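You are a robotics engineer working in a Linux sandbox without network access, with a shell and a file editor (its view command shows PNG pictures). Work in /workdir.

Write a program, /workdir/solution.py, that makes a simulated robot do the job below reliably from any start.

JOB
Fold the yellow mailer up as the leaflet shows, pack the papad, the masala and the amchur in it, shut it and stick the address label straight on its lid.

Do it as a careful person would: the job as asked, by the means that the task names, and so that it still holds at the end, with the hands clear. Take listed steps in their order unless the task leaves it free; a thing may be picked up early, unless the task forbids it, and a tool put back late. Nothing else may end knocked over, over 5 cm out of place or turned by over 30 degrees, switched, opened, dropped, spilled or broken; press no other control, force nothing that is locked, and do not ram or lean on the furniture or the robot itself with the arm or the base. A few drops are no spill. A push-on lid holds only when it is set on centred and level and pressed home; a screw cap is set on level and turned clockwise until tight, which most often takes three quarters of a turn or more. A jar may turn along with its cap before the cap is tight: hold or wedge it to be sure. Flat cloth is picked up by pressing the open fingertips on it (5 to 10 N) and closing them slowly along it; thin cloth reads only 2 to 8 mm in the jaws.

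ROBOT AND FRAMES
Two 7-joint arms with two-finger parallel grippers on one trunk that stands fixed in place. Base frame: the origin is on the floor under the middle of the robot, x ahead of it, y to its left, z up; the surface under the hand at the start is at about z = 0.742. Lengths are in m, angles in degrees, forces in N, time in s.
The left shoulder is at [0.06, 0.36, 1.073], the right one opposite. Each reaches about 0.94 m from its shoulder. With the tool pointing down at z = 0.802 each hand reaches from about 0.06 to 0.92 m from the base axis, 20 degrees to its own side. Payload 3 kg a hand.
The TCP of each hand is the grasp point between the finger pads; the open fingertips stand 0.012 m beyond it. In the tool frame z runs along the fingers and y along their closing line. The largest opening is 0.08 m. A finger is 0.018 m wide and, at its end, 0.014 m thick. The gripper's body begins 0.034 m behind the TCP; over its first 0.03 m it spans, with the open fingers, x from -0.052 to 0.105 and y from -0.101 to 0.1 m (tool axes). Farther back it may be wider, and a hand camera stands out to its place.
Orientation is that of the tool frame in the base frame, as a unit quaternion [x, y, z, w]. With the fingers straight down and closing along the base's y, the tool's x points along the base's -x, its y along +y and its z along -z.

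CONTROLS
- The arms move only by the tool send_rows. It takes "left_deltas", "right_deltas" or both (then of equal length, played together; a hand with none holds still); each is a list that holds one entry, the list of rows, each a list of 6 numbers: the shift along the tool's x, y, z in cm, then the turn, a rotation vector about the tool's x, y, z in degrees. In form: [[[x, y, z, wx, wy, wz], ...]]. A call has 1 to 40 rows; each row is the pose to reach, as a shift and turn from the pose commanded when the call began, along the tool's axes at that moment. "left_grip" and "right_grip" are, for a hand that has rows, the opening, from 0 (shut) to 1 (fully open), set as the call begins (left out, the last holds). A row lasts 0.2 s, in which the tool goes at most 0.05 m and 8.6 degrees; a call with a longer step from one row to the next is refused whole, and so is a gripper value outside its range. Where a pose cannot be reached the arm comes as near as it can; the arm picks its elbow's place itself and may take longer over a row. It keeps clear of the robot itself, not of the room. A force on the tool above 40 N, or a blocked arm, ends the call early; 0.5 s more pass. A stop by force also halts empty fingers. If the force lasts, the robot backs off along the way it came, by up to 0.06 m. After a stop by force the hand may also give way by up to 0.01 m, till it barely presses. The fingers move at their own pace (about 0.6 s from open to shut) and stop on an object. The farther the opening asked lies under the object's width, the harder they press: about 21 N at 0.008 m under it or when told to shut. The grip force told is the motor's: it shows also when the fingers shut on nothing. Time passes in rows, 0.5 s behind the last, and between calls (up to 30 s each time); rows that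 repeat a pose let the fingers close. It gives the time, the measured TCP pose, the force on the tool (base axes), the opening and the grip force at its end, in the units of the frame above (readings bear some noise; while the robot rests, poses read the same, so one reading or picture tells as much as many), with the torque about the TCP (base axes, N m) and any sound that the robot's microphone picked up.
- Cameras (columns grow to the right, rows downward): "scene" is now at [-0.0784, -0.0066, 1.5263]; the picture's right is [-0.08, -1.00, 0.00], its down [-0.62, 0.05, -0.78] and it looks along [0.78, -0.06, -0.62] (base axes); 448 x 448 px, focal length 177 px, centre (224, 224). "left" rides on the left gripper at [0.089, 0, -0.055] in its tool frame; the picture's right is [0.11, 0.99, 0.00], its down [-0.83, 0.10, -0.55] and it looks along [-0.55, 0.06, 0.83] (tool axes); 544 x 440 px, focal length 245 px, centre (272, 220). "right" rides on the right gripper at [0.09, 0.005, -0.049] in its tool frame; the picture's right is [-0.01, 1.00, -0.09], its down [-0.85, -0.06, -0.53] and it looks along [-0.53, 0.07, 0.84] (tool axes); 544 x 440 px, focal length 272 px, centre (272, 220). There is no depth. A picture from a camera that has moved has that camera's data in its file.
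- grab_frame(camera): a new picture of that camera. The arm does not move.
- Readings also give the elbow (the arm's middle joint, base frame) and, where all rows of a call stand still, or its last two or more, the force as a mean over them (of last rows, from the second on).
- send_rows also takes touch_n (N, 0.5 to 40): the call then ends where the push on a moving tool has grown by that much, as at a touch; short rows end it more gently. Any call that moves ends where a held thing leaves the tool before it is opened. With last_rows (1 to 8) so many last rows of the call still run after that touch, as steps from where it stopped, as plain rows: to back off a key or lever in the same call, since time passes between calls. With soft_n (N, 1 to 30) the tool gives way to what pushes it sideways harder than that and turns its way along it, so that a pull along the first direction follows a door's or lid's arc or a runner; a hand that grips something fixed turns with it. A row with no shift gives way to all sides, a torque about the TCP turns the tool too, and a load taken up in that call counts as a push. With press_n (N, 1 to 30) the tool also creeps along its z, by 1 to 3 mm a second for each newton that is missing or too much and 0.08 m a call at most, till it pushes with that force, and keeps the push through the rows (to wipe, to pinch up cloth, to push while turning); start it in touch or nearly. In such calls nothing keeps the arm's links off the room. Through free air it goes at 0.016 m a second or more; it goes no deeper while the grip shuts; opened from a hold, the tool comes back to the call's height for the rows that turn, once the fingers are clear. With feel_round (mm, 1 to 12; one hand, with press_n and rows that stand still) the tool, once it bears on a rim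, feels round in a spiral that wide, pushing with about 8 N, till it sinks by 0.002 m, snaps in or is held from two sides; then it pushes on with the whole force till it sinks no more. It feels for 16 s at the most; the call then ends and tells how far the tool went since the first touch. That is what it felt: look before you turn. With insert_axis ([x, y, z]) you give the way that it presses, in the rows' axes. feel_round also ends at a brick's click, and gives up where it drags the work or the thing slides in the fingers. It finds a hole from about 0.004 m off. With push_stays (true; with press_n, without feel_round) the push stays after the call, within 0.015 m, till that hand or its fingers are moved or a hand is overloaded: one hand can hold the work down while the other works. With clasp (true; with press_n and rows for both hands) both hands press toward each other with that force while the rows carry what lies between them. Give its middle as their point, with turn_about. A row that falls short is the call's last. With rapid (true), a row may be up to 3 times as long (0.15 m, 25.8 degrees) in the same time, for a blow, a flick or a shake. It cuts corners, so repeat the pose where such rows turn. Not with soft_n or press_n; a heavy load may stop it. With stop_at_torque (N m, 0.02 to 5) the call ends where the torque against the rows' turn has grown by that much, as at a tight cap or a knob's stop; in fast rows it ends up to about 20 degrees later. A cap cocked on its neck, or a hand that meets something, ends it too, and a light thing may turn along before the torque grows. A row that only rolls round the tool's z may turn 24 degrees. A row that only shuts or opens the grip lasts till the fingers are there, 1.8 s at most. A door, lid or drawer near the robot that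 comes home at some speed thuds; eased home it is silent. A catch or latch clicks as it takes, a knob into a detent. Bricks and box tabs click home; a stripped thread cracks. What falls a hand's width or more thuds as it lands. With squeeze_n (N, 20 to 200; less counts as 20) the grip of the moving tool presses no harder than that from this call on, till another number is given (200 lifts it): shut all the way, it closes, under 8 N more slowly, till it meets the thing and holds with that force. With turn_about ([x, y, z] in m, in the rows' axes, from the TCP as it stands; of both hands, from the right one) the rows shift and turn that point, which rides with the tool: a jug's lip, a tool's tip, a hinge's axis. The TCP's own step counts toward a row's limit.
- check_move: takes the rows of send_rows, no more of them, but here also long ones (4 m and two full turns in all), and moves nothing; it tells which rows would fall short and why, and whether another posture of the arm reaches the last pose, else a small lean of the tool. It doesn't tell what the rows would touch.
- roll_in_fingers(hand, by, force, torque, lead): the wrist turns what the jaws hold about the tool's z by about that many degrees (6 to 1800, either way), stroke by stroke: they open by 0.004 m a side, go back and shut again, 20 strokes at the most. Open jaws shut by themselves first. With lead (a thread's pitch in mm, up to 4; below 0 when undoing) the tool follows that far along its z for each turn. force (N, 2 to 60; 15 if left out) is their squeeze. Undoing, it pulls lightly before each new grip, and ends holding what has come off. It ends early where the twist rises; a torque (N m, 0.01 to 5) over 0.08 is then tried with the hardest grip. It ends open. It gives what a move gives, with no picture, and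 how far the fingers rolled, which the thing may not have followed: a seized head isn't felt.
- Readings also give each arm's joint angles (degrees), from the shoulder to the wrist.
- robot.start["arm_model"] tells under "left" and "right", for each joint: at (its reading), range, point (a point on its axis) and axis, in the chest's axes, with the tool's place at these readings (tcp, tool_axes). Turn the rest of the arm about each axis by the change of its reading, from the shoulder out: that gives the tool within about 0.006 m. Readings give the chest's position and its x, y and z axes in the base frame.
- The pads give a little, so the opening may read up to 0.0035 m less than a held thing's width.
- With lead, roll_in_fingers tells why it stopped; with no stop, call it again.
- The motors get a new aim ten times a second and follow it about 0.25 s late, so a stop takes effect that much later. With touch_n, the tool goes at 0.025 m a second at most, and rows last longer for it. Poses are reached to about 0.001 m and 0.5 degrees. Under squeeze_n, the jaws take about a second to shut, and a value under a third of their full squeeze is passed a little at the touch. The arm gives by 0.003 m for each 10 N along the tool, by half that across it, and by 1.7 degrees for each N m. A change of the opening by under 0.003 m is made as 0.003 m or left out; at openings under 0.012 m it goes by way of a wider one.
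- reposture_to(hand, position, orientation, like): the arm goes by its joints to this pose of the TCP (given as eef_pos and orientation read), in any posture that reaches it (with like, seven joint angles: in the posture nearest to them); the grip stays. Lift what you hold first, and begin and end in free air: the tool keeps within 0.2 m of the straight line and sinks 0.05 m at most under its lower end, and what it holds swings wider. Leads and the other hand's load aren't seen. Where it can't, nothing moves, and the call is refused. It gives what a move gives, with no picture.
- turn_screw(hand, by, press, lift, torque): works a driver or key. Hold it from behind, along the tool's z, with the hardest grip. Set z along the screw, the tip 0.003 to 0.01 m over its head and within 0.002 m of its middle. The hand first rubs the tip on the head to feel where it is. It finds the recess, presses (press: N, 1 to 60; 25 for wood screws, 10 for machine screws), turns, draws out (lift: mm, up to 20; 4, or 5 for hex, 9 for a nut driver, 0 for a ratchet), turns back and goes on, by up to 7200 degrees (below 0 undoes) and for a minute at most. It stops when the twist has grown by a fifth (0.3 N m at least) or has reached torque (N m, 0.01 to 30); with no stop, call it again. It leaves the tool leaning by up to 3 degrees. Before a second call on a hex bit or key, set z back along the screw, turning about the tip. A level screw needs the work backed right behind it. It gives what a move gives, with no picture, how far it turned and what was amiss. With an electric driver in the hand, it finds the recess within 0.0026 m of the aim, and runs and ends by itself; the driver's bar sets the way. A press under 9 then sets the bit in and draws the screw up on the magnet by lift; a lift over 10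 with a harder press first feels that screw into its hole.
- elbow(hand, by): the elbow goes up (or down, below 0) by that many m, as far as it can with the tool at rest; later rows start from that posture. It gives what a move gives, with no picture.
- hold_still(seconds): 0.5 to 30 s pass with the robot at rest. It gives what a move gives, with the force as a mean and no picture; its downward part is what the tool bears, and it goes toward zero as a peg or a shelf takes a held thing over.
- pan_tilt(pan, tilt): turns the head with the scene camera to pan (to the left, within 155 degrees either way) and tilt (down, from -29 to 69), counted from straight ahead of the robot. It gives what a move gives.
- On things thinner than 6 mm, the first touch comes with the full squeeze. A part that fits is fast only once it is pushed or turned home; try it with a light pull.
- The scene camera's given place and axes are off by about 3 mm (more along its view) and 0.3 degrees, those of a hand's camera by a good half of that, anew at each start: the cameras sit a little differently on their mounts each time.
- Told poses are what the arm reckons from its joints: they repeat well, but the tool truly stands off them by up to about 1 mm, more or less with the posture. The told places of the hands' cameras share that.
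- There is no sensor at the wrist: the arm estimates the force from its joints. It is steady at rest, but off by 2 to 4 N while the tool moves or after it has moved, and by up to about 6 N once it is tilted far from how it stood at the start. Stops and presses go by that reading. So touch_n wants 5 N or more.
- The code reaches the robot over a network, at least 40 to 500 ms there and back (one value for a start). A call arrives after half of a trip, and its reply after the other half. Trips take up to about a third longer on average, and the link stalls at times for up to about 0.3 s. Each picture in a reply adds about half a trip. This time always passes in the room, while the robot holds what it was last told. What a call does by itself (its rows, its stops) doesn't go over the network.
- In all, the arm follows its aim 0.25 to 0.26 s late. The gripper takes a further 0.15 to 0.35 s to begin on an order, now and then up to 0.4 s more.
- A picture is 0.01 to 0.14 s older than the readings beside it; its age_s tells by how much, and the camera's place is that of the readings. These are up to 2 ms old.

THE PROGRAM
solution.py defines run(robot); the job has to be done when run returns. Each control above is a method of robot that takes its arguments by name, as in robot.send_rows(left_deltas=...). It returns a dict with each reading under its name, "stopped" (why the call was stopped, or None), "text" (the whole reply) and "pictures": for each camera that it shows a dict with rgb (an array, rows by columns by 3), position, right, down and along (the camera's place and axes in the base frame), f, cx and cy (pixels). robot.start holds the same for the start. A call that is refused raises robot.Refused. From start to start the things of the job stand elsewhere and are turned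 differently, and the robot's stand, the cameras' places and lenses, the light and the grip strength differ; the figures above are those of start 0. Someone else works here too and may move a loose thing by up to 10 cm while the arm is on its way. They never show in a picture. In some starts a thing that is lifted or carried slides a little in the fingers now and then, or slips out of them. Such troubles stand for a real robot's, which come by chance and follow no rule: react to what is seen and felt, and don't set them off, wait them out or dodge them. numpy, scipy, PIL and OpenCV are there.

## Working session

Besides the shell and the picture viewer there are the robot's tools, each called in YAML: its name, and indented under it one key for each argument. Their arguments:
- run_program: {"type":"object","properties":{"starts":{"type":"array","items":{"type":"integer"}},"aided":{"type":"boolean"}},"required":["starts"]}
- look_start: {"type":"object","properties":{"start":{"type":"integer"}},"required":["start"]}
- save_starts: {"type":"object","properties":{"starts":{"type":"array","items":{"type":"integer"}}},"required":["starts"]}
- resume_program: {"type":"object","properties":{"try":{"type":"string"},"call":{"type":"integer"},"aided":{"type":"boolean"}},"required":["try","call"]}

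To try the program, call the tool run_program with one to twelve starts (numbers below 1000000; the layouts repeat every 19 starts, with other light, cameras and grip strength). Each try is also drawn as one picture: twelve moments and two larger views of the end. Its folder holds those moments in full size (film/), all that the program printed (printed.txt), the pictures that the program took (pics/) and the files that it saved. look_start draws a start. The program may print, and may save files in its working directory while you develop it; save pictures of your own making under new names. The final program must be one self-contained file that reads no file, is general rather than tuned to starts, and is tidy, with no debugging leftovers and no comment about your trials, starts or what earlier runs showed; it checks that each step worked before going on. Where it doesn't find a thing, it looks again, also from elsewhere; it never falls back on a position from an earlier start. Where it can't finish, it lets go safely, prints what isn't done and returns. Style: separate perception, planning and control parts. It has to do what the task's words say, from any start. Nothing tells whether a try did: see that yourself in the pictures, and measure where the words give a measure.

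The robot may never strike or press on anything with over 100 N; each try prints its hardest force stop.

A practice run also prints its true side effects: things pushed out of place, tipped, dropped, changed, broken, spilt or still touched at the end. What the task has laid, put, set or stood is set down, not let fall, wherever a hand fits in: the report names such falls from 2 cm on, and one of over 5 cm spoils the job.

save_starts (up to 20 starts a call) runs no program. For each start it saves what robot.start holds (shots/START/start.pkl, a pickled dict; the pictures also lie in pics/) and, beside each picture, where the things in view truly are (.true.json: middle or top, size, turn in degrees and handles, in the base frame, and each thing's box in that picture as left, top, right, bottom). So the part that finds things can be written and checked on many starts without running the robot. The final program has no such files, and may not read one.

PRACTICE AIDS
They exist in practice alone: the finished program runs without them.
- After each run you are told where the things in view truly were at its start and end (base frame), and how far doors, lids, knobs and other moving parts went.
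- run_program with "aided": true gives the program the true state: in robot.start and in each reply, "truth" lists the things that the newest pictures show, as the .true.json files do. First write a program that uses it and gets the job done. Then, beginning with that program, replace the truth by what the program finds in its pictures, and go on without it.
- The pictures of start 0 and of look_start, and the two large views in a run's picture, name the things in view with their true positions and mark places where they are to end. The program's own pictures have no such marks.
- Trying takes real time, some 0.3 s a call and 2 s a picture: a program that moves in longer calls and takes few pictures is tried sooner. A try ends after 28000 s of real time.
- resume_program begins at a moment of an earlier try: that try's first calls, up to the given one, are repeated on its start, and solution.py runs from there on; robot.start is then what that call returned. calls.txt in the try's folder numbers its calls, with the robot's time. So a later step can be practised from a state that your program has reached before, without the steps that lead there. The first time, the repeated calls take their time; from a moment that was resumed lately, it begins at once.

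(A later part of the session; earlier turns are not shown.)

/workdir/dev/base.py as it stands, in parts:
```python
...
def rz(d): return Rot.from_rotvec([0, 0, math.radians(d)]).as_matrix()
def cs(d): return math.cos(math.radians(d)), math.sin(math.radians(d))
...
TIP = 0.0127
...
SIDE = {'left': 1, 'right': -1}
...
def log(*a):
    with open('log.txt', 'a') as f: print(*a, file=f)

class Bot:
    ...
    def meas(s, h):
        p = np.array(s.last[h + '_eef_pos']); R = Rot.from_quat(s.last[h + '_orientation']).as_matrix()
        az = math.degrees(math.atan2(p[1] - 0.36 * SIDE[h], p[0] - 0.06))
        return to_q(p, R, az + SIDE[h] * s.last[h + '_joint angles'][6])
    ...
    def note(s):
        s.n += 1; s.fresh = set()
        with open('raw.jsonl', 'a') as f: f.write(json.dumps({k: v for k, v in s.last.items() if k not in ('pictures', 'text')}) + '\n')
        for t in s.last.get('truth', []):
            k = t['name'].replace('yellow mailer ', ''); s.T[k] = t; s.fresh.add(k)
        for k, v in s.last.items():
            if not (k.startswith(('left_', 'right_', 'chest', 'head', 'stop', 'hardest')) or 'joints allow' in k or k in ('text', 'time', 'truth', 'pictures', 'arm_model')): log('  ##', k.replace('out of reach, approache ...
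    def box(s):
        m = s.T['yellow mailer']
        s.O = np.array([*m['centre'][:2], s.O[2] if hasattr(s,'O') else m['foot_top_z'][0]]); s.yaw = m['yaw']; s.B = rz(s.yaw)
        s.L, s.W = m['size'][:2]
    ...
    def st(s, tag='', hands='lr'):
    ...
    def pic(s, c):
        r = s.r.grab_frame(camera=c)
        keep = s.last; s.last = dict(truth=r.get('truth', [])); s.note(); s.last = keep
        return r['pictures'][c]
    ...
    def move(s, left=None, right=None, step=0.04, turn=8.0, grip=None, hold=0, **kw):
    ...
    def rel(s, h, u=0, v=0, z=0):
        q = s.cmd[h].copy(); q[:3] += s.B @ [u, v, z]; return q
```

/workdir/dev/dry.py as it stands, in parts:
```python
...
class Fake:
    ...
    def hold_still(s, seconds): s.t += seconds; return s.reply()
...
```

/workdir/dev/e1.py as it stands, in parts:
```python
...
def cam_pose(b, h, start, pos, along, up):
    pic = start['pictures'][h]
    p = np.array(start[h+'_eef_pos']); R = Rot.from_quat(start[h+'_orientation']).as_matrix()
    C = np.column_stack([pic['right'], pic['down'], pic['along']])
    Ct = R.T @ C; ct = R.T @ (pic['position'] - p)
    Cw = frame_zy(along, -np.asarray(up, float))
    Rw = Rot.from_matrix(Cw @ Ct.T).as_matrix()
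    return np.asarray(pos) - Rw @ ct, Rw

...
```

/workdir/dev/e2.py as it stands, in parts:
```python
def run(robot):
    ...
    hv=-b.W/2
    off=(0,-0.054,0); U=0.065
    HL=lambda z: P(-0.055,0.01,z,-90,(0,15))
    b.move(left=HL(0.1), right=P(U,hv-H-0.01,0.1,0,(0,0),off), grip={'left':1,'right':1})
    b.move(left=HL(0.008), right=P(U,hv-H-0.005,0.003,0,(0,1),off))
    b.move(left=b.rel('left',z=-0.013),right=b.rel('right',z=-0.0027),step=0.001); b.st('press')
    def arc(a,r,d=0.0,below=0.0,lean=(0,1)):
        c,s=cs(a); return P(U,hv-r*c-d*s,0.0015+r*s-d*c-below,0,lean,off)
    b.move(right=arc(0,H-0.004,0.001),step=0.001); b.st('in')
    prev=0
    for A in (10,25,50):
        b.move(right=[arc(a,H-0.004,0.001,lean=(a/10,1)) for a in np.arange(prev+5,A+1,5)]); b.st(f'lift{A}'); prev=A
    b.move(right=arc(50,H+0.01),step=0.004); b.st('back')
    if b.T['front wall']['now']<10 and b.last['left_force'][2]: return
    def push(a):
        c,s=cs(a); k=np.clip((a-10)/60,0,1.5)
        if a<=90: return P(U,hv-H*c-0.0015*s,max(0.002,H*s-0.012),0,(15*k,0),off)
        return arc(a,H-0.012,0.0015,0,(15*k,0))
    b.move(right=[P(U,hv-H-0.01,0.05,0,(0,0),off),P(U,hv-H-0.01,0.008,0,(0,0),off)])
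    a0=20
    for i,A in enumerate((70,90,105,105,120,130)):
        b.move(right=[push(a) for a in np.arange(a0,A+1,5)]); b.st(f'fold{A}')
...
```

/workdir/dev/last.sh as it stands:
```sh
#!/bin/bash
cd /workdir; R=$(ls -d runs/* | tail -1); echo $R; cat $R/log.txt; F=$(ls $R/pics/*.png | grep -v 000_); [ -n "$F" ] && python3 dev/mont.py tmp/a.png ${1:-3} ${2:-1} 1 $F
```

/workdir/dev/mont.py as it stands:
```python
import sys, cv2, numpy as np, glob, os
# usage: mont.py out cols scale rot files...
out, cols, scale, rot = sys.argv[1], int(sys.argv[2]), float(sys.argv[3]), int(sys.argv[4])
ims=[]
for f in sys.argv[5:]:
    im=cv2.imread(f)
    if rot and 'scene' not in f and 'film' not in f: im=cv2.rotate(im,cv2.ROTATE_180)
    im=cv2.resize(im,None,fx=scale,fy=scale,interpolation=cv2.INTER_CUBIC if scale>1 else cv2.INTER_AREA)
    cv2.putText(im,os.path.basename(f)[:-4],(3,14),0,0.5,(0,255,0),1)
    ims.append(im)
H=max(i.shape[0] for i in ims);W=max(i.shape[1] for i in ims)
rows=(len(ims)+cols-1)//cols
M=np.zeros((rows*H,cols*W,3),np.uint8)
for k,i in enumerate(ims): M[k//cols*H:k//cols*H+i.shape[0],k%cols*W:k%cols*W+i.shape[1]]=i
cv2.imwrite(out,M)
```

run_program:
  starts: [3]
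  aided: true

```text
start 3: the program ran to its end; ended at 17 s after 8 calls; force stops 0; side effects: parcel is still touched; parcel left side is still touched; picture: runs/016_start3/film.png
truly, at the start (base frame, m): yellow mailer middle [0.543, 0.049, 0.739], turned -89.0 degrees; papad middle [0.458, 0.416, 0.747], turned 4.0 degrees; yellow mailer inside top [0.547, 0.049, 0.74], turned -89.0 degrees; masala middle [0.639, 0.458, 0.747], turned 0.0 degrees; amchur middle [0.612, 0.359, 0.747], turned 178.0 degrees; address label middle [0.703, -0.347, 0.813], turned -51.0 degrees; yellow mailer right inner wall middle [0.546, -0.129, 0.739], turned to -0.0 degrees (shut 90.0, open 0.0); yellow mailer right wall top middle [0.546, -0.098, 0.739], turned to -0.0 degrees (shut 90.0, open 0.0); yellow mailer right outer wall middle [0.545, -0.067, 0.739], turned to -0.0 degrees (shut 90.0, open 0.0); yellow mailer right back ear middle [0.624, -0.058, 0.739], turned to 0.0 degrees (shut 90.0, open 0.0); yellow mailer right front ear middle [0.466, -0.06, 0.739], turned to -0.0 degrees (shut 90.0, open 0.0); yellow mailer right lid wing middle [0.705, -0.046, 0.739], turned to 0.0 degrees (shut 90.0, open 0.0); yellow mailer back wall middle [0.624, 0.05, 0.739], turned to -0.0 degrees (shut 90.0, open 0.0); yellow mailer front wall middle [0.463, 0.048, 0.739], turned to 0.0 degrees (shut 90.0, open 0.0); yellow mailer lid middle [0.703, 0.052, 0.739], turned to -0.0 degrees (shut 90.0, open 0.0); label feeder middle [0.738, -0.319, 0.775], turned -51.0 degrees
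truly, at the end (base frame, m): yellow mailer middle [0.546, 0.049, 0.739], turned -89.0 degrees; papad middle [0.458, 0.416, 0.747], turned 4.0 degrees; yellow mailer inside top [0.55, 0.049, 0.74], turned -89.0 degrees; masala middle [0.639, 0.458, 0.747], turned 0.0 degrees; amchur middle [0.612, 0.359, 0.747], turned 178.0 degrees; yellow mailer left outer wall middle [0.543, 0.165, 0.739], turned to -0.0 degrees (shut 90.0, open 0.0); yellow mailer left back ear middle [0.623, 0.159, 0.739], turned to 0.0 degrees (shut 90.0, open 0.0); yellow mailer back wall middle [0.627, 0.051, 0.739], turned to 0.0 degrees (shut 90.0, open 0.0); yellow mailer left wall top middle [0.543, 0.196, 0.739], turned to 0.0 degrees (shut 90.0, open 0.0); yellow mailer right front ear middle [0.47, -0.061, 0.739], turned to 0.0 degrees (shut 90.0, open 0.0); yellow mailer left front ear middle [0.464, 0.155, 0.739], turned to 0.0 degrees (shut 90.0, open 0.0); yellow mailer front wall middle [0.466, 0.047, 0.739], turned to 0.0 degrees (shut 90.0, open 0.0); yellow mailer left inner wall middle [0.542, 0.226, 0.739], turned to 0.0 degrees (shut 90.0, open 0.0); yellow mailer left lid wing middle [0.704, 0.15, 0.739], turned to 0.0 degrees (shut 90.0, open 0.0); yellow mailer lid middle [0.706, 0.053, 0.739], turned to -0.0 degrees (shut 90.0, open 0.0); yellow mailer right outer wall middle [0.549, -0.068, 0.739], turned to 0.0 degrees (shut 90.0, open 0.0)
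truly, parts that move: yellow mailer right inner wall turns from 90 (shut) to 0 (open) degrees: -0 at the start, -0 to -0 on the way, -0 at the end; yellow mailer right wall top turns from 90 (shut) to 0 (open) degrees: -0 at the start, -0 to -0 on the way, -0 at the end; yellow mailer right outer wall turns from 90 (shut) to 0 (open) degrees: -0 at the start, -0 to -0 on the way, 0 at the end; yellow mailer right back ear turns from 90 (shut) to 0 (open) degrees: 0 at the start, 0 to 0 on the way, 0 at the end; yellow mailer right front ear turns from 90 (shut) to 0 (open) degrees: -0 at the start, -0 to -0 on the way, 0 at the end; yellow mailer right lid wing turns from 90 (shut) to 0 (open) degrees: 0 at the start, 0 to 0 on the way, 0 at the end; yellow mailer back wall turns from 90 (shut) to 0 (open) degrees: -0 at the start, -0 to -0 on the way, 0 at the end; yellow mailer front wall turns from 90 (shut) to 0 (open) degrees: 0 at the start, 0 to 6.7 on the way, 0 at the end
```

```bash
cd /workdir; dev/last.sh
```

```text
runs/016_start3
[3] press l:-55.1,10.5,5.4 F-3.3,-10.0,27.2 w80 r:65.4,-166.2,1.7 F0.3,2.2,2.9 w80 M0,0,2 y0 t0 |
[4] in l:-54.8,12.1,5.4 F-2.5,-4.4,24.6 w80 r:65.5,-159.5,2.1 F2.1,-4.4,1.8 w80 M0,2,2 y0 t0 |
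[5] lift10 l:-54.8,12.5,5.4 F-2.0,-3.6,24.0 w80 r:65.7,-158.8,8.8 F1.2,0.1,0.1 w80 M0,3,2 y0 t0 | fw=7
[6] lift25 l:-54.7,12.5,5.5 F-2.0,-3.3,24.1 w80 r:65.1,-153.4,22.9 F-0.4,0.9,1.3 w80 M0,3,2 y0 t0 |
[7] lift50 l:-54.7,12.5,5.5 F-1.9,-3.7,24.6 w80 r:65.2,-140.4,40.1 F0.6,-2.1,1.9 w80 M0,3,2 y0 t0 |
[8] back l:-54.7,12.5,5.5 F-1.1,-2.9,23.3 w80 r:65.1,-148.7,52.0 F-0.7,1.6,0.8 w80 M0,3,2 y0 t0 |
```

```bash
cd /workdir; python3 - <<'EOF'
s=open('dev/e2.py').read()
a=s.index("    b.move(right=arc(0,H-0.004"); e=s.index("    if b.T['front wall']")
s=s[:a]+'''    b.move(left=b.rel('left',v=-0.003),right=arc(0,H-0.001,0.001),step=0.001); b.st('in')
    b.move(right=[b.cmd['right']]*6,press_n=11,insert_axis=[0,-1,0]); b.st('pressed')
    prev=0
    for A in (10,25,50):
        c,s=cs((A+prev)/2)
        b.move(right=[arc(a,H-0.001,0.001,lean=(a/10,1)) for a in np.arange(prev+5,A+1,5)],press_n=11,insert_axis=[0,-c,s]); b.st(f'lift{A}'); prev=A
    b.cmd['right']=b.meas('right')
    b.move(right=[b.cmd['right']]*2); b.st('still')
    b.move(right=arc(50,H+0.01),step=0.004); b.st('back')
    log(b.meas('right')-b.cmd['right'])
    b.cmd['right']=b.meas('right')
'''+s[e:]
open('dev/e2.py','w').write(s)
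EOF
cat dev/base.py dev/e2.py > solution.py
```

```text
(no output)
```

run_program:
  starts: [3]
  aided: true

```text
start 3: the program ran to its end; ended at 19 s after 10 calls; force stops 1, the hardest at 40 N; side effects: parcel is still touched; parcel left side is still touched; picture: runs/017_start3/film.png
truly, at the start (base frame, m): yellow mailer middle [0.543, 0.049, 0.739], turned -89.0 degrees; papad middle [0.458, 0.416, 0.747], turned 4.0 degrees; yellow mailer inside top [0.547, 0.049, 0.74], turned -89.0 degrees; masala middle [0.639, 0.458, 0.747], turned 0.0 degrees; amchur middle [0.612, 0.359, 0.747], turned 178.0 degrees; address label middle [0.703, -0.347, 0.813], turned -51.0 degrees; yellow mailer right inner wall middle [0.546, -0.129, 0.739], turned to -0.0 degrees (shut 90.0, open 0.0); yellow mailer right wall top middle [0.546, -0.098, 0.739], turned to -0.0 degrees (shut 90.0, open 0.0); yellow mailer right outer wall middle [0.545, -0.067, 0.739], turned to -0.0 degrees (shut 90.0, open 0.0); yellow mailer right back ear middle [0.624, -0.058, 0.739], turned to 0.0 degrees (shut 90.0, open 0.0); yellow mailer right front ear middle [0.466, -0.06, 0.739], turned to -0.0 degrees (shut 90.0, open 0.0); yellow mailer right lid wing middle [0.705, -0.046, 0.739], turned to 0.0 degrees (shut 90.0, open 0.0); yellow mailer back wall middle [0.624, 0.05, 0.739], turned to -0.0 degrees (shut 90.0, open 0.0); yellow mailer front wall middle [0.463, 0.048, 0.739], turned to 0.0 degrees (shut 90.0, open 0.0); yellow mailer lid middle [0.703, 0.052, 0.739], turned to -0.0 degrees (shut 90.0, open 0.0); label feeder middle [0.738, -0.319, 0.775], turned -51.0 degrees
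truly, at the end (base frame, m): yellow mailer middle [0.551, 0.05, 0.739], turned -86.0 degrees; papad middle [0.458, 0.416, 0.747], turned 4.0 degrees; yellow mailer inside top [0.555, 0.05, 0.74], turned -86.0 degrees; masala middle [0.639, 0.458, 0.747], turned 0.0 degrees; amchur middle [0.612, 0.359, 0.747], turned 178.0 degrees; yellow mailer left outer wall middle [0.544, 0.166, 0.739], turned to -0.0 degrees (shut 90.0, open 0.0); yellow mailer left back ear middle [0.623, 0.163, 0.739], turned to 0.1 degrees (shut 90.0, open 0.0); yellow mailer back wall middle [0.632, 0.055, 0.739], turned to 0.0 degrees (shut 90.0, open 0.0); yellow mailer left wall top middle [0.542, 0.197, 0.739], turned to 0.2 degrees (shut 90.0, open 0.0); yellow mailer left front ear middle [0.465, 0.153, 0.741], turned to 0.0 degrees (shut 90.0, open 0.0); yellow mailer front wall middle [0.471, 0.045, 0.741], turned to 4.8 degrees (shut 90.0, open 0.0); yellow mailer right front ear middle [0.479, -0.063, 0.741], turned to 0.0 degrees (shut 90.0, open 0.0); yellow mailer left inner wall middle [0.54, 0.228, 0.739], turned to 0.0 degrees (shut 90.0, open 0.0); yellow mailer left lid wing middle [0.705, 0.157, 0.739], turned to 0.0 degrees (shut 90.0, open 0.0); yellow mailer lid middle [0.711, 0.06, 0.739], turned to 0.0 degrees (shut 90.0, open 0.0); yellow mailer right outer wall middle [0.559, -0.066, 0.739], turned to 0.2 degrees (shut 90.0, open 0.0)
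truly, parts that move: yellow mailer right inner wall turns from 90 (shut) to 0 (open) degrees: -0 at the start, -0 to -0 on the way, -0 at the end; yellow mailer right wall top turns from 90 (shut) to 0 (open) degrees: -0 at the start, -0 to -0 on the way, -0 at the end; yellow mailer right outer wall turns from 90 (shut) to 0 (open) degrees: -0 at the start, -0 to 0.2 on the way, 0.2 at the end; yellow mailer right back ear turns from 90 (shut) to 0 (open) degrees: 0 at the start, 0 to 0 on the way, 0 at the end; yellow mailer right front ear turns from 90 (shut) to 0 (open) degrees: -0 at the start, -0 to -0 on the way, 0 at the end; yellow mailer right lid wing turns from 90 (shut) to 0 (open) degrees: 0 at the start, 0 to 0 on the way, 0 at the end; yellow mailer back wall turns from 90 (shut) to 0 (open) degrees: -0 at the start, -0 to -0 on the way, 0 at the end; yellow mailer front wall turns from 90 (shut) to 0 (open) degrees: 0 at the start, 0 to 19.5 on the way, 4.8 at the end
```

```bash
cd /workdir; dev/last.sh
```

```text
runs/017_start3
[3] press l:-55.1,10.5,5.4 F-3.3,-10.0,27.2 w80 r:65.4,-166.2,1.7 F0.3,2.2,2.9 w80 M0,0,2 y0 t0 |
[4] in l:-55.1,10.4,5.4 F-2.6,-2.2,24.1 w80 r:64.8,-161.8,1.5 F-0.3,-1.8,3.6 w80 M0,1,2 y0 t0 |
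[5] pressed l:-54.8,11.7,5.6 F-2.2,2.5,21.6 w80 r:66.2,-158.1,1.8 F5.4,-9.1,5.0 w79 M0,3,2 y1 t0 |
[6] lift10 l:-54.9,12.2,5.6 F-2.0,3.9,20.6 w80 r:67.1,-155.8,8.9 F5.8,-8.3,0.3 w79 M0,4,2 y1 t0 | fw=7
[7] lift25 l:-55.0,13.2,5.4 F-1.8,5.7,20.6 w80 r:67.2,-151.0,20.5 F7.6,-9.8,0.2 w79 M0,5,2 y2 t0 | fw=20
STOP in row 3 (left hand): the force on the tool passed its limit at 40 N (the readings are from after the stop); the commanded pose is now the mea
[8] lift50 l:-55.0,13.8,5.9 F1.0,0.4,1.5 w80 r:67.6,-148.2,24.7 F-0.5,-0.4,2.4 w80 M-1,8,2 y3 t0 | fw=5
[9] still l:-55.1,13.8,5.9 F1.4,0.5,1.7 w80 r:67.3,-148.3,24.8 F-0.9,0.5,2.6 w80 M-1,8,2 y3 t0 | fw=5
[10] back l:-55.4,13.6,5.9 F0.5,0.1,1.4 w80 r:64.1,-148.1,51.0 F0.0,1.2,1.4 w80 M-1,8,2 y3 t0 | fw=5
[-4.83966084e-05  8.71460088e-04 -4.67340036e-04  1.34532820e-01
 -1.89533574e-01 -9.42949434e-03]
```

```bash
cd /workdir; python3 - <<'EOF'
import json
rs=[json.loads(l) for l in open('runs/017_start3/raw.jsonl')]
for i in (7,8):
    print({k:v for k,v in rs[i].items() if k not in('truth','arm_model') and not k.startswith(('chest','head'))})
EOF
ls runs/017_start3/film
```

```text
{'stopped': None, 'time': 14.7, 'left_eef_pos': [0.5583, 0.1044, 0.7547], 'left_orientation': [-0.017, 0.993, -0.003, -0.12], 'left_force': [5.7, 1.9, 20.6], 'left_ft_torque': [0.1, -0.18, 0.47], 'left_gripper_width': 0.08, 'left_finger_force': 0.0, 'left_joint angles': [14.5, 38.8, 11.2, 113.0, -1.3, 41.3, 27.2], 'left_elbow': [0.309, 0.2789, 1.269], 'right_eef_pos': [0.3936, -0.0212, 0.7702], 'right_orientation': [0.711, -0.703, -0.02, 0.0], 'right_force': [-9.7, -7.8, 0.2], 'right_ft_torque': [0.04, 0.33, -0.3], 'right_gripper_width': 0.0786, 'right_finger_force': 0.0, 'right_joint angles': [25.7, 26.0, 15.9, 139.6, -16.5, 16.2, -34.7], 'right_elbow':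 [0.2389, -0.2491, 1.3221], "right joints allow a turn about the tool's z of": [210.0, -210.0]}
{'stopped': 'stopped in row 3 (left hand): the force on the tool passed its limit at 40 N (the readings are from after the stop); the commanded pose is now the measured one', 'time': 16.0, 'left_eef_pos': [0.5589, 0.1043, 0.7552], 'left_orientation': [-0.02, 0.993, -0.002, -0.12], 'left_force': [0.4, -1.0, 1.5], 'left_ft_torque': [-0.15, -0.01, -0.01], 'left_gripper_width': 0.08, 'left_finger_force': 0.0, 'left_joint angles': [14.6, 38.7, 11.2, 113.0, -1.3, 41.3, 27.4], 'left_elbow': [0.308, 0.279, 1.269], 'right_eef_pos': [0.3964, -0.0217, 0.7744], 'right_orientation': [0.709, -0.704, -0.025, -0.004], 'right_force': [-0.4, 0.5, 2.4], 'right_ft_torque': [-0.13, -0.02, 0.22], 'right_gripper_width': 0.08, 'right_finger_force': 0.1, 'right_joint angles': [24.3, 25.5, 17.0, 139.8, -15.6, 16.1, -35.7], 'right_elbow': [0.2391, -0.2529, 1.3239], "right joints allow a turn about the tool's z of": [210.0, -210.0], 'stops so far': '1, the hardest at 40 N', 'stopped in row 3 (left hand)': 'the force on the tool passed its limit at 40 N (the readings are from after the stop); the commanded pose is now the measured one'}
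00_0s.png
01_0s.png
02_8s.png
03_8s.png
04_8s.png
05_13s.png
06_13s.png
07_19s.png
08_19s.png
09_19s.png
10_19s.png
11_19s.png
```

View /workdir/runs/017_start3/film.png

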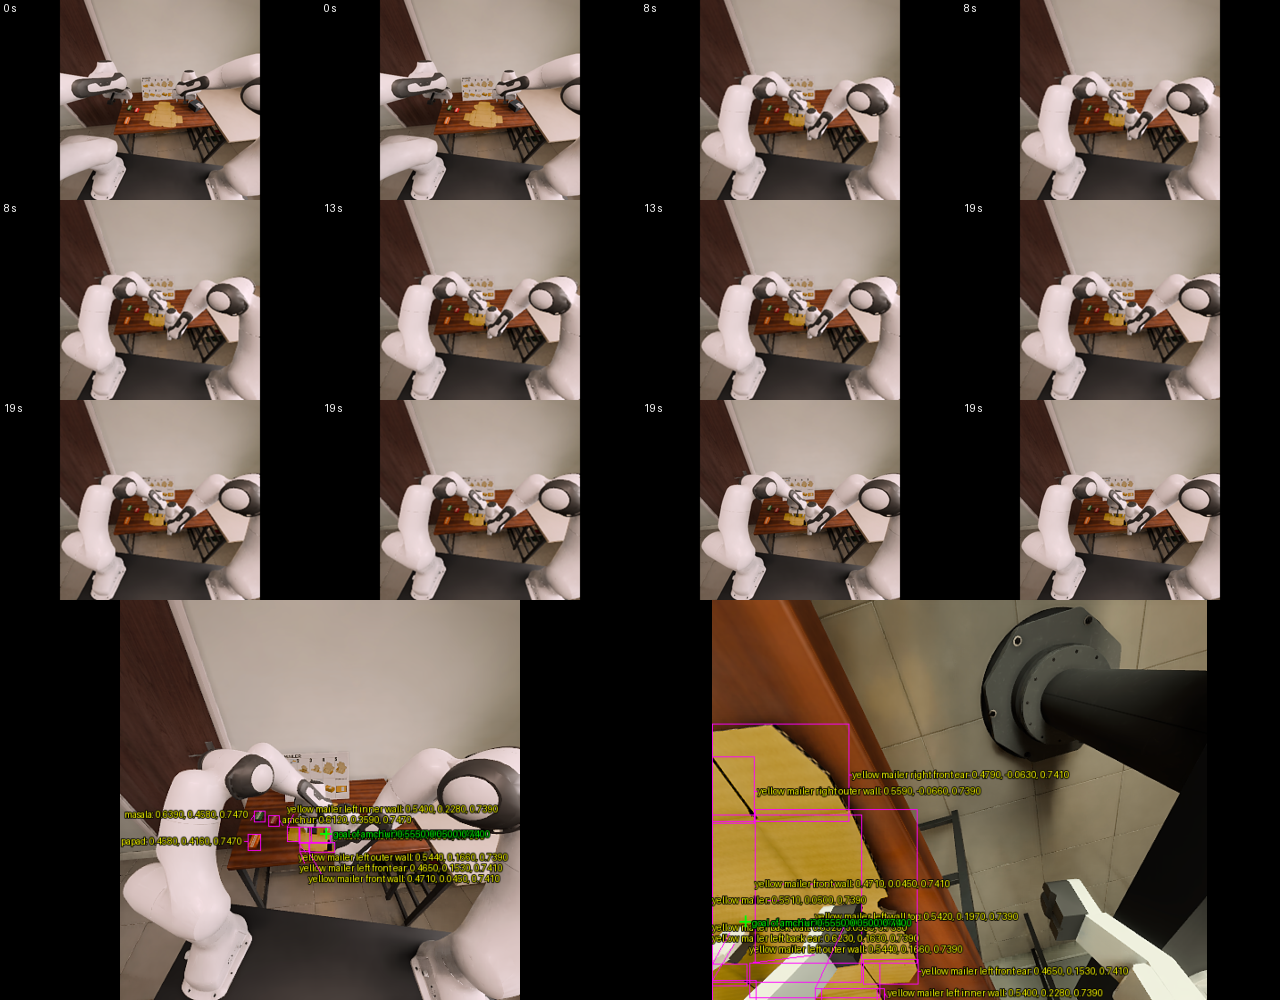

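```bash
cd /workdir; cat > tmp/g.py <<'EOF'
import json, numpy as np, sys, cv2
sys.path.insert(0,'dev')
from base import *
for n in range(19):
    T={}
    for c in ('left','right','scene'):
        for t in json.load(open(f'shots/{n}/pics/000_{c}.true.json'))['things']: T[t['name'].replace('yellow mailer ','').replace('left ','').replace('right ','')]=t
    m=T['yellow mailer']; O=np.array(m['centre']); B=rz(m['yaw']); L,W=np.array(m['size'][:2])*1000
    f=lambda k,w,i: abs((B.T@(np.array(T[k][w]).reshape(3)-O))[i]*1000) if k in T else np.nan
    print(n,f'L{L:.0f} W{W:.0f}',*[f'{a} {x:.0f}' for a,x in dict(fw=2*(f('front wall','centre',1)-W/2),bw=f('lid','pivot',1)-W/2,lid=2*(f('lid','centre',1)-f('lid','pivot',1)),ow=f('wall top','pivot',0)-L/2,top=f('inner wall','pivot',0)-f('wall top','pivot',0),iw=2*(f('inner wall','centre',0)-f('inner wall','pivot',0)),eh=L/2-f('front ear','pivot',0),ehd=f('front ear','handles',0)-f('front ear','pivot',0),wh=L/2-f('lid wing','pivot',0),whd=f('lid wing','handles',0)-f('lid wing','pivot',0)).items()], *[ 'x'.join(str(round(x*1000)) for x in T[k]['size']) for k in ('papad','masala','amchur') if k in T])
# rectify start 0
m=[t for t in json.load(open('shots/0/pics/000_scene.true.json'))['things'] if t['name']=='yellow mailer'][0]
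O=np.array([*m['centre'][:2],m['foot_top_z'][1]]);B=rz(m['yaw'])
S=4000
uu,vv=np.meshgrid(np.arange(0,0.24,1/S),np.arange(0.3,-0.13,-1/S))
X=O+np.stack([uu,vv,0*uu],-1)@B.T
out=np.zeros(uu.shape+(3,),np.uint8);best=np.full(uu.shape,9.)
for k in (19,21,26,29):
    c=json.load(open(f'runs/004_start0/pics/{k:03d}_right.json')); im=cv2.imread(f'runs/004_start0/pics/{k:03d}_right.png')
    if k==19: print(c)
    d=X-np.array(c['position']); z=d@c['along']; x=c['cx']+c['f']*(d@c['right'])/z-.5; y=c['cy']+c['f']*(d@c['down'])/z-.5
    ok=(x>0)&(x<543)&(y>0)&(y<(439 if k==19 else 310))&(z<best)
    w=cv2.remap(im,x.astype('f'),y.astype('f'),cv2.INTER_CUBIC); out[ok]=w[ok];best[ok]=z[ok]
for u in range(0,240,10): cv2.line(out,(u*4,0),(u*4,2000),(255,255,255) if u%50==0 else (120,120,120),1)
for v in range(-130,300,10):
    cv2.line(out,(0,(300-v)*4),(2000,(300-v)*4),(255,255,255) if v%50==0 else (120,120,120),1)
    if v%50==0: cv2.putText(out,str(v),(2,(300-v)*4),0,0.6,(255,0,0),2)
cv2.imwrite('tmp/a.png',out)
EOF
python3 tmp/g.py
```

```text
0 L189 W105 fw 62 bw 62 lid 102 ow 63 top 6 iw 61 eh 3 ehd 40 wh 10 whd 46 84x40x18 70x37x20 57x38x21
1 L176 W109 fw nan bw 64 lid 105 ow 64 top 6 iw 62 eh 3 ehd 41 wh 11 whd 45 78x37x17 75x40x20 55x37x20
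2 L190 W101 fw 52 bw nan lid nan ow 54 top 6 iw 51 eh 3 ehd 39 wh nan whd nan 87x41x17 73x39x21 59x40x20
3 L177 W106 fw 54 bw 56 lid 102 ow 56 top 7 iw 54 eh 4 ehd 41 wh 12 whd 39 83x39x19 70x37x19 62x41x20
4 L193 W108 fw 63 bw 65 lid 104 ow 64 top 7 iw 63 eh 3 ehd 41 wh 12 whd 46 92x43x18 79x42x21 59x39x21
5 L195 W108 fw nan bw 58 lid 107 ow 58 top 7 iw 55 eh 3 ehd 41 wh 11 whd 41 88x41x17 70x38x19 63x42x20
6 L189 W101 fw 60 bw 60 lid 99 ow 60 top 6 iw 58 eh 3 ehd 39 wh 10 whd 43 87x41x19 69x37x20 56x37x21
7 L164 W113 fw 61 bw nan lid nan ow 62 top 6 iw 61 eh 2 ehd 42 wh 12 whd 44 80x38x19 77x41x20 57x38x20
8 L164 W108 fw 55 bw nan lid nan ow 56 top 6 iw 54 eh 3 ehd 41 wh nan whd nan 85x40x18 70x38x21 57x38x21
9 L168 W108 fw nan bw 60 lid 107 ow 59 top 8 iw 59 eh 3 ehd 41 wh 12 whd 42 81x38x17 79x42x19 59x40x21
10 L170 W109 fw 60 bw nan lid nan ow 61 top 7 iw 59 eh 3 ehd 41 wh 11 whd 44 86x40x17 73x39x20 56x38x21
11 L174 W106 fw nan bw 55 lid 104 ow 55 top 7 iw 56 eh 3 ehd 41 wh 12 whd 38 90x43x19 80x43x21 61x41x19
12 L190 W102 fw nan bw 54 lid 100 ow 54 top 6 iw 52 eh nan ehd nan wh 12 whd 36 83x39x18 74x39x21 59x40x21
13 L171 W105 fw nan bw 55 lid 102 ow 55 top 7 iw 53 eh nan ehd nan wh 10 whd 38 91x43x19 79x42x21 56x38x20
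14 L181 W106 fw 60 bw 60 lid 103 ow 59 top 7 iw 59 eh 3 ehd 40 wh 11 whd 42 84x40x17 70x37x20 57x38x19
15 L185 W108 fw 52 bw 53 lid 105 ow 53 top 7 iw 50 eh 3 ehd 41 wh 10 whd 36 88x41x17 77x41x19 57x38x20
16 L163 W112 fw nan bw 58 lid 109 ow 57 top 7 iw 57 eh 4 ehd 42 wh 11 whd 42 83x39x18 81x43x19 63x42x20
17 L183 W110 fw 57 bw 57 lid 108 ow 58 top 7 iw 54 eh 2 ehd 42 wh 11 whd 40 84x40x19 78x42x20 56x37x20
18 L164 W106 fw 54 bw 53 lid 105 ow 53 top 7 iw 51 eh 3 ehd 40 wh 11 whd 37 82x38x17 69x37x19 59x39x20
{'position': [0.5999, -0.2698, 1.0503], 'right': [-0.003, 1.0, -0.0016], 'down': [0.9999, 0.003, 0.0109], 'along': [0.0109, -0.0015, -0.9999], 'f': 272.4, 'cx': 272.0, 'cy': 220.0, 'age_s': 0.035}
```

View /workdir/tmp/a.png

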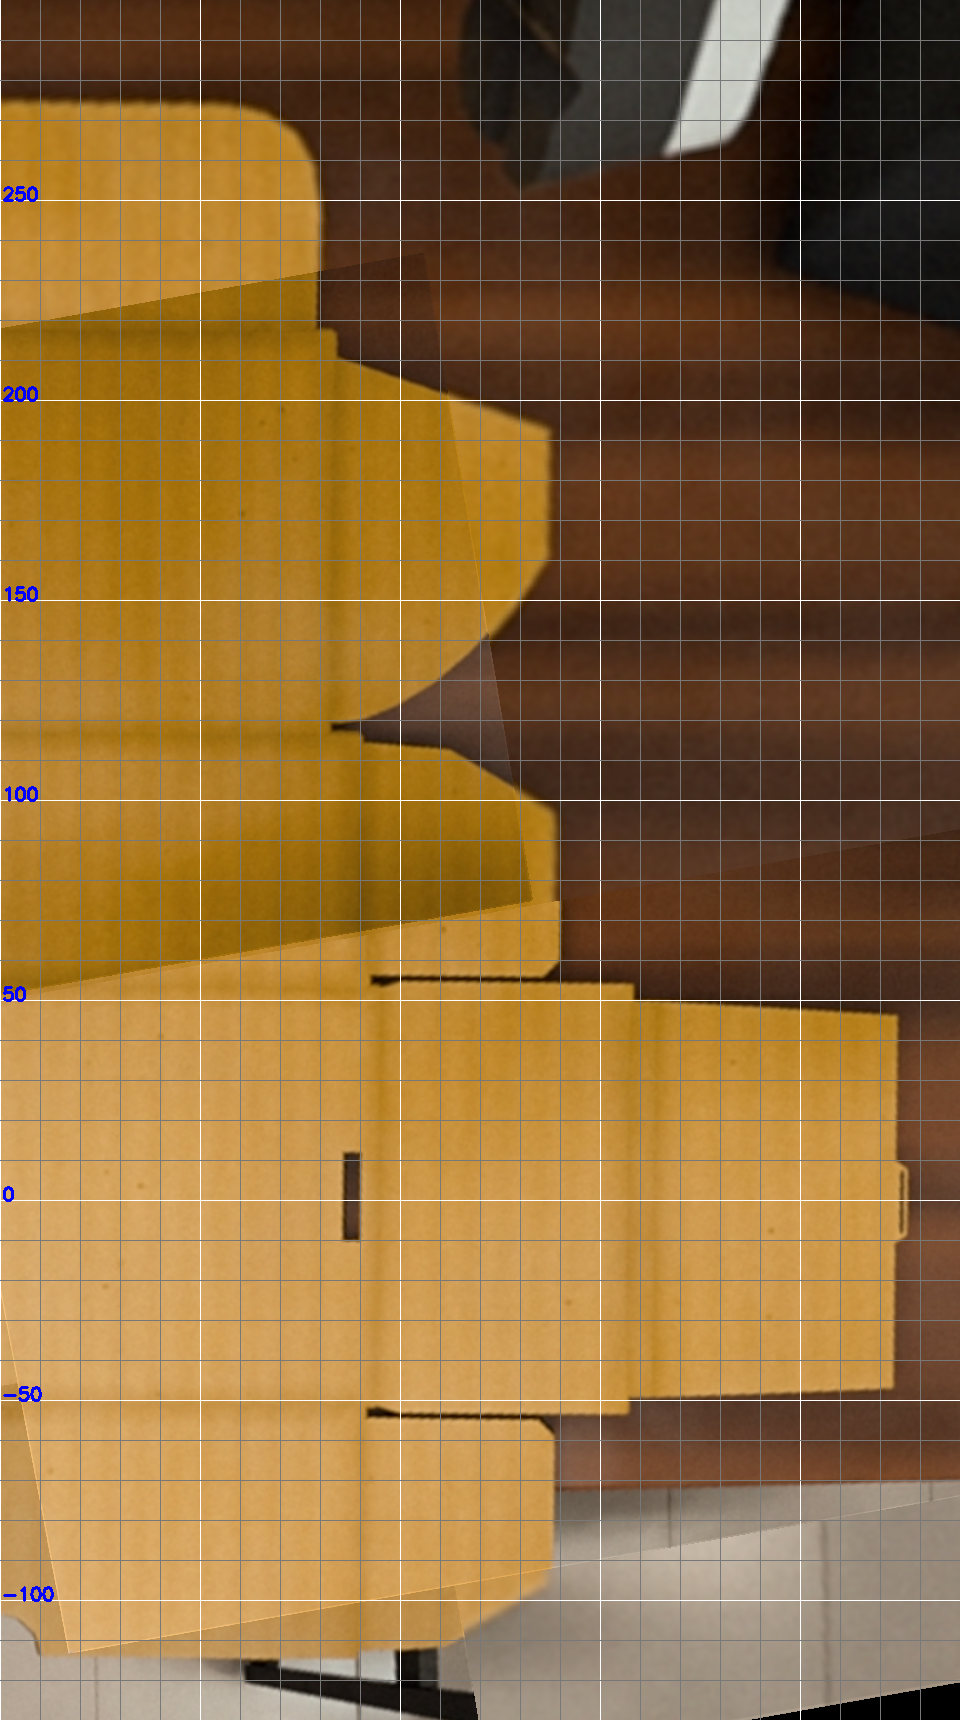

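```bash
cd /workdir; cat > dev/model.py <<'EOF'
CARD = 0.003
TOP = 0.0066

def flat_panels(L, W, H):
    """name -> (parent, point on the hinge, outward direction, outline), all in the flat blank's (u, v)."""
    a, b = L / 2, W / 2
    lid, wing, flap, ear = W - 0.0033, H - 0.009, H - 0.0055, 0.45 * W
    e, w, f = a - 0.0033, a - 0.011, a - 0.0145
    v1, v2 = b + H, b + H + lid
    rect = lambda u, lo, hi: [(-u, lo), (u, lo), (u, hi), (-u, hi)]
    corner = [(f - 0.025 + 0.025 * c, v2 + flap - 0.025 + 0.025 * s) for c, s in map(cs, (0, 22.5, 45, 67.5, 90))]
    P = {'floor': (None, (0, 0), (1, 0), rect(a, -b, b)),
         'front': ('floor', (0, -b), (0, -1), rect(e, -v1 + 0.0015, -b)),
         'back': ('floor', (0, b), (0, 1), rect(e, b, v1)),
         'lid': ('back', (0, v1), (0, 1), rect(w, v1, v2)),
         'flap': ('lid', (0, v2), (0, 1), [(-f, v2), (f, v2)] + corner + [(-u, v) for u, v in corner[::-1]])}
    for s, n in ((1, '+'), (-1, '-')):
        m = lambda pts, t=1: [(s * u, t * v) for u, v in pts][::s * t]
        u1, u2, u3 = a + H, a + H + TOP, a + 2 * H + TOP - 0.002
        P['outer' + n] = ('floor', (s * a, 0), (s, 0), m([(a, -b - 0.0015), (u1, -b - 0.0015), (u1, b + 0.0015), (a, b + 0.0015)]))
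        P['top' + n] = ('outer' + n, (s * u1, 0), (s, 0), m([(u1, 0.003 - b), (u2, 0.003 - b), (u2, b - 0.003), (u1, b - 0.003)]))
        P['inner' + n] = ('top' + n, (s * u2, 0), (s, 0), m([(u2, 0.003 - b), (u3, 0.006 - b), (u3, b - 0.006), (u2, b - 0.003)]))
        shape = [(e, b + 0.002), (e + ear - 0.004, b + 0.0025), (e + ear, b + 0.0065), (e + ear, b + 0.69 * H), (e + 0.47 * ear, v1 - 0.004), (e, v1 - 0.003)]
        P['front ear' + n] = ('front', (s * e, 0), (s, 0), m(shape, -1))
        P['back ear' + n] = ('back', (s * e, 0), (s, 0), m(shape))
        curve = [(0, 0.003), (0.2, 0.005), (0.45, 0.012), (0.7, 0.023), (0.88, 0.034), (1, 0.045)]
        P['wing' + n] = ('lid', (s * w, 0), (s, 0), m([(w + k * wing, v1 + d) for k, d in curve] + [(w + wing, v2 - 0.0075 - wing / 3), (w, v2 - 0.0075)]))
    return P

def folded_panels(L, W, H, angles):
    """name -> (outline in the box's frame, normal of the inner face), with the hinges at these angles."""
    out, place = {}, {None: (np.eye(3), np.zeros(3))}
    for name, (parent, at, away, outline) in flat_panels(L, W, H).items():
        R, t = place[parent]
        at = np.array([*at, CARD / 2])
        turn = Rot.from_rotvec(math.radians(angles.get(name, 0)) * np.array([away[1], -away[0], 0.])).as_matrix()
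        R, t = R @ turn, t + R @ (at - turn @ at)
        place[name] = R, t
        out[name] = (np.c_[outline, np.full(len(outline), CARD / 2)] @ R.T + t, R[:, 2])
    return out
EOF
cat > dev/seq.py <<'EOF'
FAR=(0,-0.054,0)
def sync(b,*hs):
    for h in hs: b.cmd[h]=b.meas(h)
def park(h): return np.array([0.45,0.33*SIDE[h],1.0,0,0,0.])
def dims(b):
    b.box(); t=b.T['back wall']; b.H=2*((b.B.T@(np.array(t['centre'])-b.O))[1]-b.W/2)
def drag(b,h,x,y,yaw):
    b.move(**{h:[b.P(0,0,0.1),b.P(0,0,0.008)]},grip={h:1})
    b.move(**{h:b.P(0,0,0.001)},step=0.001); b.st('press',h[0])
    b.O[2]=b.meas(h)[2]-TIP-0.003
    b.O[:2]=x,y; b.yaw=yaw; b.B=rz(yaw)
    b.move(**{h:b.P(0,0,0.001)},step=0.01,turn=4); b.st('dragged',h[0])
    b.move(**{h:b.P(0,0,0.03)}); b.st('up',h[0]); b.box()
def front(b):
    P=b.P; H=b.H-0.0015; hv=-b.W/2
    HL=lambda z,u=-0.025,dv=0: P(u,0.01+dv,z,-90,(0,15))
    def arc(a,r,U,d=0.0,lean=(0,1)):
        c,s=cs(a); return P(U,hv-r*c-d*s,0.0015+r*s-d*c,0,lean,FAR)
    U=0.028
    b.move(left=HL(0.03), right=P(U,hv-H-0.01,0.1,0,(0,0),FAR), grip={'left':1,'right':1})
    b.move(left=HL(0.008), right=P(U,hv-H-0.005,0.003,0,(0,1),FAR))
    b.move(left=HL(-0.003,dv=-0.004),right=b.rel('right',z=-0.0035),step=0.001); b.st('press')
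    b.move(right=arc(0,H,U,0.0015),step=0.002)
    b.move(right=[b.cmd['right']]*6+[arc(a,H,U,0.0015) for a in (3,6,10,15,20,25,30,35,30,25,20)],press_n=9,insert_axis=[0,-0.97,0.25]); b.st('lifted')
    b.move(right=b.rel('right',v=-0.02),step=0.004); b.st('back'); sync(b,'right')
    b.move(left=HL(0.008)); b.box()
    U=0.065
    def push(a):
        c,s=cs(a); k=np.clip((a-10)/60,0,1.2)
        if a<=90: return P(U,hv-H*c-0.0015*s,max(0.001,H*s-0.012),0,(15*k,1),FAR)
        return arc(a,H-0.012,U,0.0015,(15*k,1))
    b.move(left=HL(0.008,-0.05),right=P(U,hv-H-0.01,0.003,0,(0,1),FAR))
    b.move(left=HL(-0.002,-0.05,-0.003),step=0.0015)
    a0=10
    for i,A in enumerate((70,90,105,105,120)):
        b.move(right=[push(a) for a in np.arange(a0,A+1,5)]); b.st(f'fold{A}')
        if i==3:
            b.last=b.r.hold_still(seconds=10); b.note(); b.st('wait','')
        a0=A-40
        b.move(right=[push(a) for a in np.arange(A,a0-1,-10)]); b.st('rel','r')
    b.move(right=b.rel('right',z=0.1,u=0.05),left=b.rel('left',z=0.1)); b.st('clear',''); b.box()
def run(robot):
    b = Bot(robot); dims(b); b.H=0.056
    drag(b,'left',0.53,0.03,-65)
    front(b)
    b.pic('right')
EOF
cat > dev/mk.sh <<'EOF'
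#!/bin/bash
cd /workdir; cat dev/base.py dev/model.py dev/seq.py > solution.py; [ -n "$1" ] && python3 dev/dry.py "$@"
EOF
chmod +x dev/mk.sh; dev/mk.sh 3
```

```text
call 1 line 164: 23 ('l6', 'body') row 12/14
call 3 line 168: 27 ('l6', 'body') row 5/6
call 4 line 169: 11 ('l6', 'body') row 0/1
call 5 line 176: -23 ('l5ah', 'pilot') row 9/12
call 6 line 177: 13 ('cam', 'body') row 2/3
call 7 line 178: 12 ('cam', 'body') row 11/12
call 8 line 179: 11 ('cam', 'body') row 2/3
call 9 line 180: 10 ('l5ah', 'l6') row 12/17
call 10 line 181: 11 ('cam', 'body') row 0/5
call 11 line 182: 19 ('cam', 'body') row 0/1
call 16 line 192: 29 ('body', 'body') row 12/13
call 17 line 196: 29 ('body', 'body') row 0/5
call 18 line 192: 21 ('body', 'body') row 11/12
call 19 line 196: 21 ('body', 'body') row 0/5
call 20 line 192: 21 ('body', 'body') row 8/9
call 21 line 196: 21 ('body', 'body') row 0/5
call 22 line 192: 15 ('body', 'body') row 11/12
call 23 line 196: 15 ('body', 'body') row 0/5
time 65 calls 24
```

```bash
cd /workdir; python3 - <<'EOF'
s=open('dev/base.py').read()
s=s.replace("    def box(s):\n","    def box(s):\n        if hasattr(s,'O') and type(s.r).__name__=='Fake': return\n")
open('dev/base.py','w').write(s)
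s=open('dev/seq.py').read()
s=s.replace("    drag(b,'left',0.53","    b.move(left=park('left'),right=park('right'))\n    drag(b,'left',0.53").replace("z,-90,(0,15))","z,-270,(0,15))")
s=s.replace("    b.move(left=HL(0.03), right=P(U,hv-H-0.01,0.1,0,(0,0),FAR), grip={'left':1,'right':1})","    b.move(left=HL(0.03), right=P(U+0.15,hv-H-0.01,0.1,0,(0,0),FAR), grip={'left':1,'right':1})\n    b.move(right=P(U,hv-H-0.01,0.03,0,(0,0),FAR))")
open('dev/seq.py','w').write(s)
EOF
dev/mk.sh 3
```

```text
call 19 line 194: 29 ('body', 'body') row 12/13
call 20 line 198: 29 ('body', 'body') row 0/5
call 21 line 194: 21 ('body', 'body') row 11/12
call 22 line 198: 21 ('body', 'body') row 0/5
call 23 line 194: 21 ('body', 'body') row 8/9
call 24 line 198: 21 ('body', 'body') row 0/5
call 25 line 194: 15 ('body', 'body') row 11/12
call 26 line 198: 15 ('body', 'body') row 0/5
time 71 calls 27
```

run_program:
  starts: [3]
  aided: true

```text
start 3: the program ran to its end; ended at 72 s after 29 calls; force stops 0; side effects: none; picture: runs/018_start3/film.png
truly, at the start (base frame, m): yellow mailer middle [0.543, 0.049, 0.739], turned -89.0 degrees; papad middle [0.458, 0.416, 0.747], turned 4.0 degrees; yellow mailer inside top [0.547, 0.049, 0.74], turned -89.0 degrees; masala middle [0.639, 0.458, 0.747], turned 0.0 degrees; amchur middle [0.612, 0.359, 0.747], turned 178.0 degrees; address label middle [0.703, -0.347, 0.813], turned -51.0 degrees; yellow mailer right inner wall middle [0.546, -0.129, 0.739], turned to -0.0 degrees (shut 90.0, open 0.0); yellow mailer right wall top middle [0.546, -0.098, 0.739], turned to -0.0 degrees (shut 90.0, open 0.0); yellow mailer right outer wall middle [0.545, -0.067, 0.739], turned to -0.0 degrees (shut 90.0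, open 0.0); yellow mailer right back ear middle [0.624, -0.058, 0.739], turned to 0.0 degrees (shut 90.0, open 0.0); yellow mailer right front ear middle [0.466, -0.06, 0.739], turned to -0.0 degrees (shut 90.0, open 0.0); yellow mailer right lid wing middle [0.705, -0.046, 0.739], turned to 0.0 degrees (shut 90.0, open 0.0); yellow mailer back wall middle [0.624, 0.05, 0.739], turned to -0.0 degrees (shut 90.0, open 0.0); yellow mailer front wall middle [0.463, 0.048, 0.739], turned to 0.0 degrees (shut 90.0, open 0.0); yellow mailer lid middle [0.703, 0.052, 0.739], turned to -0.0 degrees (shut 90.0, open 0.0); label feeder middle [0.738, -0.319, 0.775], turned -51.0 degrees
truly, at the end (base frame, m): yellow mailer middle [0.543, 0.034, 0.739], turned -82.0 degrees; papad middle [0.458, 0.416, 0.747], turned 4.0 degrees; yellow mailer inside top [0.547, 0.035, 0.741], turned -82.0 degrees; masala middle [0.639, 0.458, 0.747], turned 0.0 degrees; amchur middle [0.612, 0.359, 0.747], turned 178.0 degrees; yellow mailer left front ear middle [0.463, 0.131, 0.762], turned to 0.0 degrees (shut 90.0, open 0.0); yellow mailer front wall middle [0.478, 0.024, 0.763], turned to 61.8 degrees (shut 90.0, open 0.0); yellow mailer left outer wall middle [0.526, 0.149, 0.739], turned to -0.0 degrees (shut 90.0, open 0.0); yellow mailer left back ear middle [0.606, 0.152, 0.739], turned to 0.0 degrees (shut 90.0, open 0.0); yellow mailer back wall middle [0.623, 0.046, 0.739], turned to 0.1 degrees (shut 90.0, open 0.0); yellow mailer left wall top middle [0.522, 0.18, 0.739], turned to 0.0 degrees (shut 90.0, open 0.0); yellow mailer right front ear middle [0.494, -0.082, 0.762], turned to 0.0 degrees (shut 90.0, open 0.0); yellow mailer left inner wall middle [0.517, 0.21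, 0.739], turned to 0.0 degrees (shut 90.0, open 0.0); yellow mailer left lid wing middle [0.688, 0.153, 0.739], turned to 0.0 degrees (shut 90.0, open 0.0); yellow mailer lid middle [0.701, 0.057, 0.739], turned to 0.0 degrees (shut 90.0, open 0.0); yellow mailer right outer wall middle [0.56, -0.081, 0.739], turned to 0.0 degrees (shut 90.0, open 0.0)
truly, parts that move: yellow mailer right inner wall turns from 90 (shut) to 0 (open) degrees: -0 at the start, -0 to -0 on the way, -0 at the end; yellow mailer right wall top turns from 90 (shut) to 0 (open) degrees: -0 at the start, -0 to -0 on the way, -0 at the end; yellow mailer right outer wall turns from 90 (shut) to 0 (open) degrees: -0 at the start, -0 to 0.1 on the way, 0 at the end; yellow mailer right back ear turns from 90 (shut) to 0 (open) degrees: 0 at the start, 0 to 0 on the way, 0 at the end; yellow mailer right front ear turns from 90 (shut) to 0 (open) degrees: -0 at the start, -0 to -0 on the way, 0 at the end; yellow mailer right lid wing turns from 90 (shut) to 0 (open) degrees: 0 at the start, 0 to 0 on the way, 0 at the end; yellow mailer back wall turns from 90 (shut) to 0 (open) degrees: -0 at the start, -0 to 0.1 on the way, 0.1 at the end; yellow mailer front wall turns from 90 (shut) to 0 (open) degrees: 0 at the start, 0 to 114.7 on the way, 61.8 at the end
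```

```bash
cd /workdir; dev/last.sh
```

```text
runs/018_start3
[3] press l:-0.6,-0.2,3.7 F-2.0,-2.2,8.7 w80 M0,0,2 y0 t0 |
[4] dragged l:0.1,0.9,3.0 F-2.6,1.1,9.0 w80 M-6,7,1 y-20 t0 |
[5] up l:-0.8,0.5,28.6 F0.4,-1.6,-1.1 w80 M-6,7,1 y-20 t0 |
[10] press l:-25.7,9.1,5.0 F-1.8,-0.2,18.4 w80 r:27.8,-167.4,1.3 F-0.5,0.1,0.6 w80 M0,0,1 y0 t0 |
[12] lifted l:-25.0,10.7,5.2 F0.7,1.8,19.9 w80 r:28.5,-155.8,17.1 F1.8,-8.5,3.1 w79 M0,3,1 y1 t0 | fw=16
[13] back l:-25.0,10.7,5.2 F0.3,1.8,19.8 w80 r:28.2,-171.9,18.4 F2.7,2.0,2.9 w80 M0,3,1 y1 t0 | fw=10
[17] fold70 l:-49.6,10.2,5.0 F0.2,3.9,15.1 w80 r:64.1,-128.9,40.7 F-1.2,-7.1,6.3 w79 M1,2,1 y1 t0 | fw=63
[18] rel r:64.9,-154.4,16.2 F-0.3,0.1,2.4 w80 M1,2,1 y1 t0 | fw=30
[19] fold90 l:-49.6,10.2,5.0 F0.3,3.3,15.9 w80 r:63.8,-109.4,43.7 F1.6,-3.1,6.2 w80 M1,2,1 y1 t0 | fw=86
[20] rel r:65.1,-143.5,30.7 F-1.1,1.8,4.3 w80 M1,2,1 y1 t0 | fw=47
[21] fold105 l:-49.5,10.1,5.0 F0.8,3.4,15.5 w80 r:63.8,-98.1,44.6 F-2.4,-4.4,3.7 w80 M1,2,1 y1 t0 | fw=99
[22] rel r:65.6,-131.8,38.3 F2.5,0.5,2.7 w80 M1,2,1 y1 t0 | fw=62
[23] fold105 l:-49.5,10.1,5.0 F0.6,3.2,15.5 w80 r:64.1,-98.2,43.5 F1.5,-4.2,2.9 w80 M1,2,1 y1 t0 | fw=99
[24] wait M1,2,1 y1 t0 | fw=99
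[25] rel r:64.8,-130.8,37.6 F2.2,1.1,2.4 w80 M1,2,1 y1 t0 | fw=63
[26] fold120 l:-49.5,10.1,5.0 F0.6,3.1,15.6 w80 r:64.1,-88.1,40.2 F-0.7,-3.5,2.6 w80 M1,2,1 y1 t0 | fw=115
[27] rel r:64.9,-118.2,42.3 F1.3,1.1,0.5 w80 M1,2,1 y1 t0 | fw=77
[28] clear M5,7,1 y3 t0 | fw=62
```

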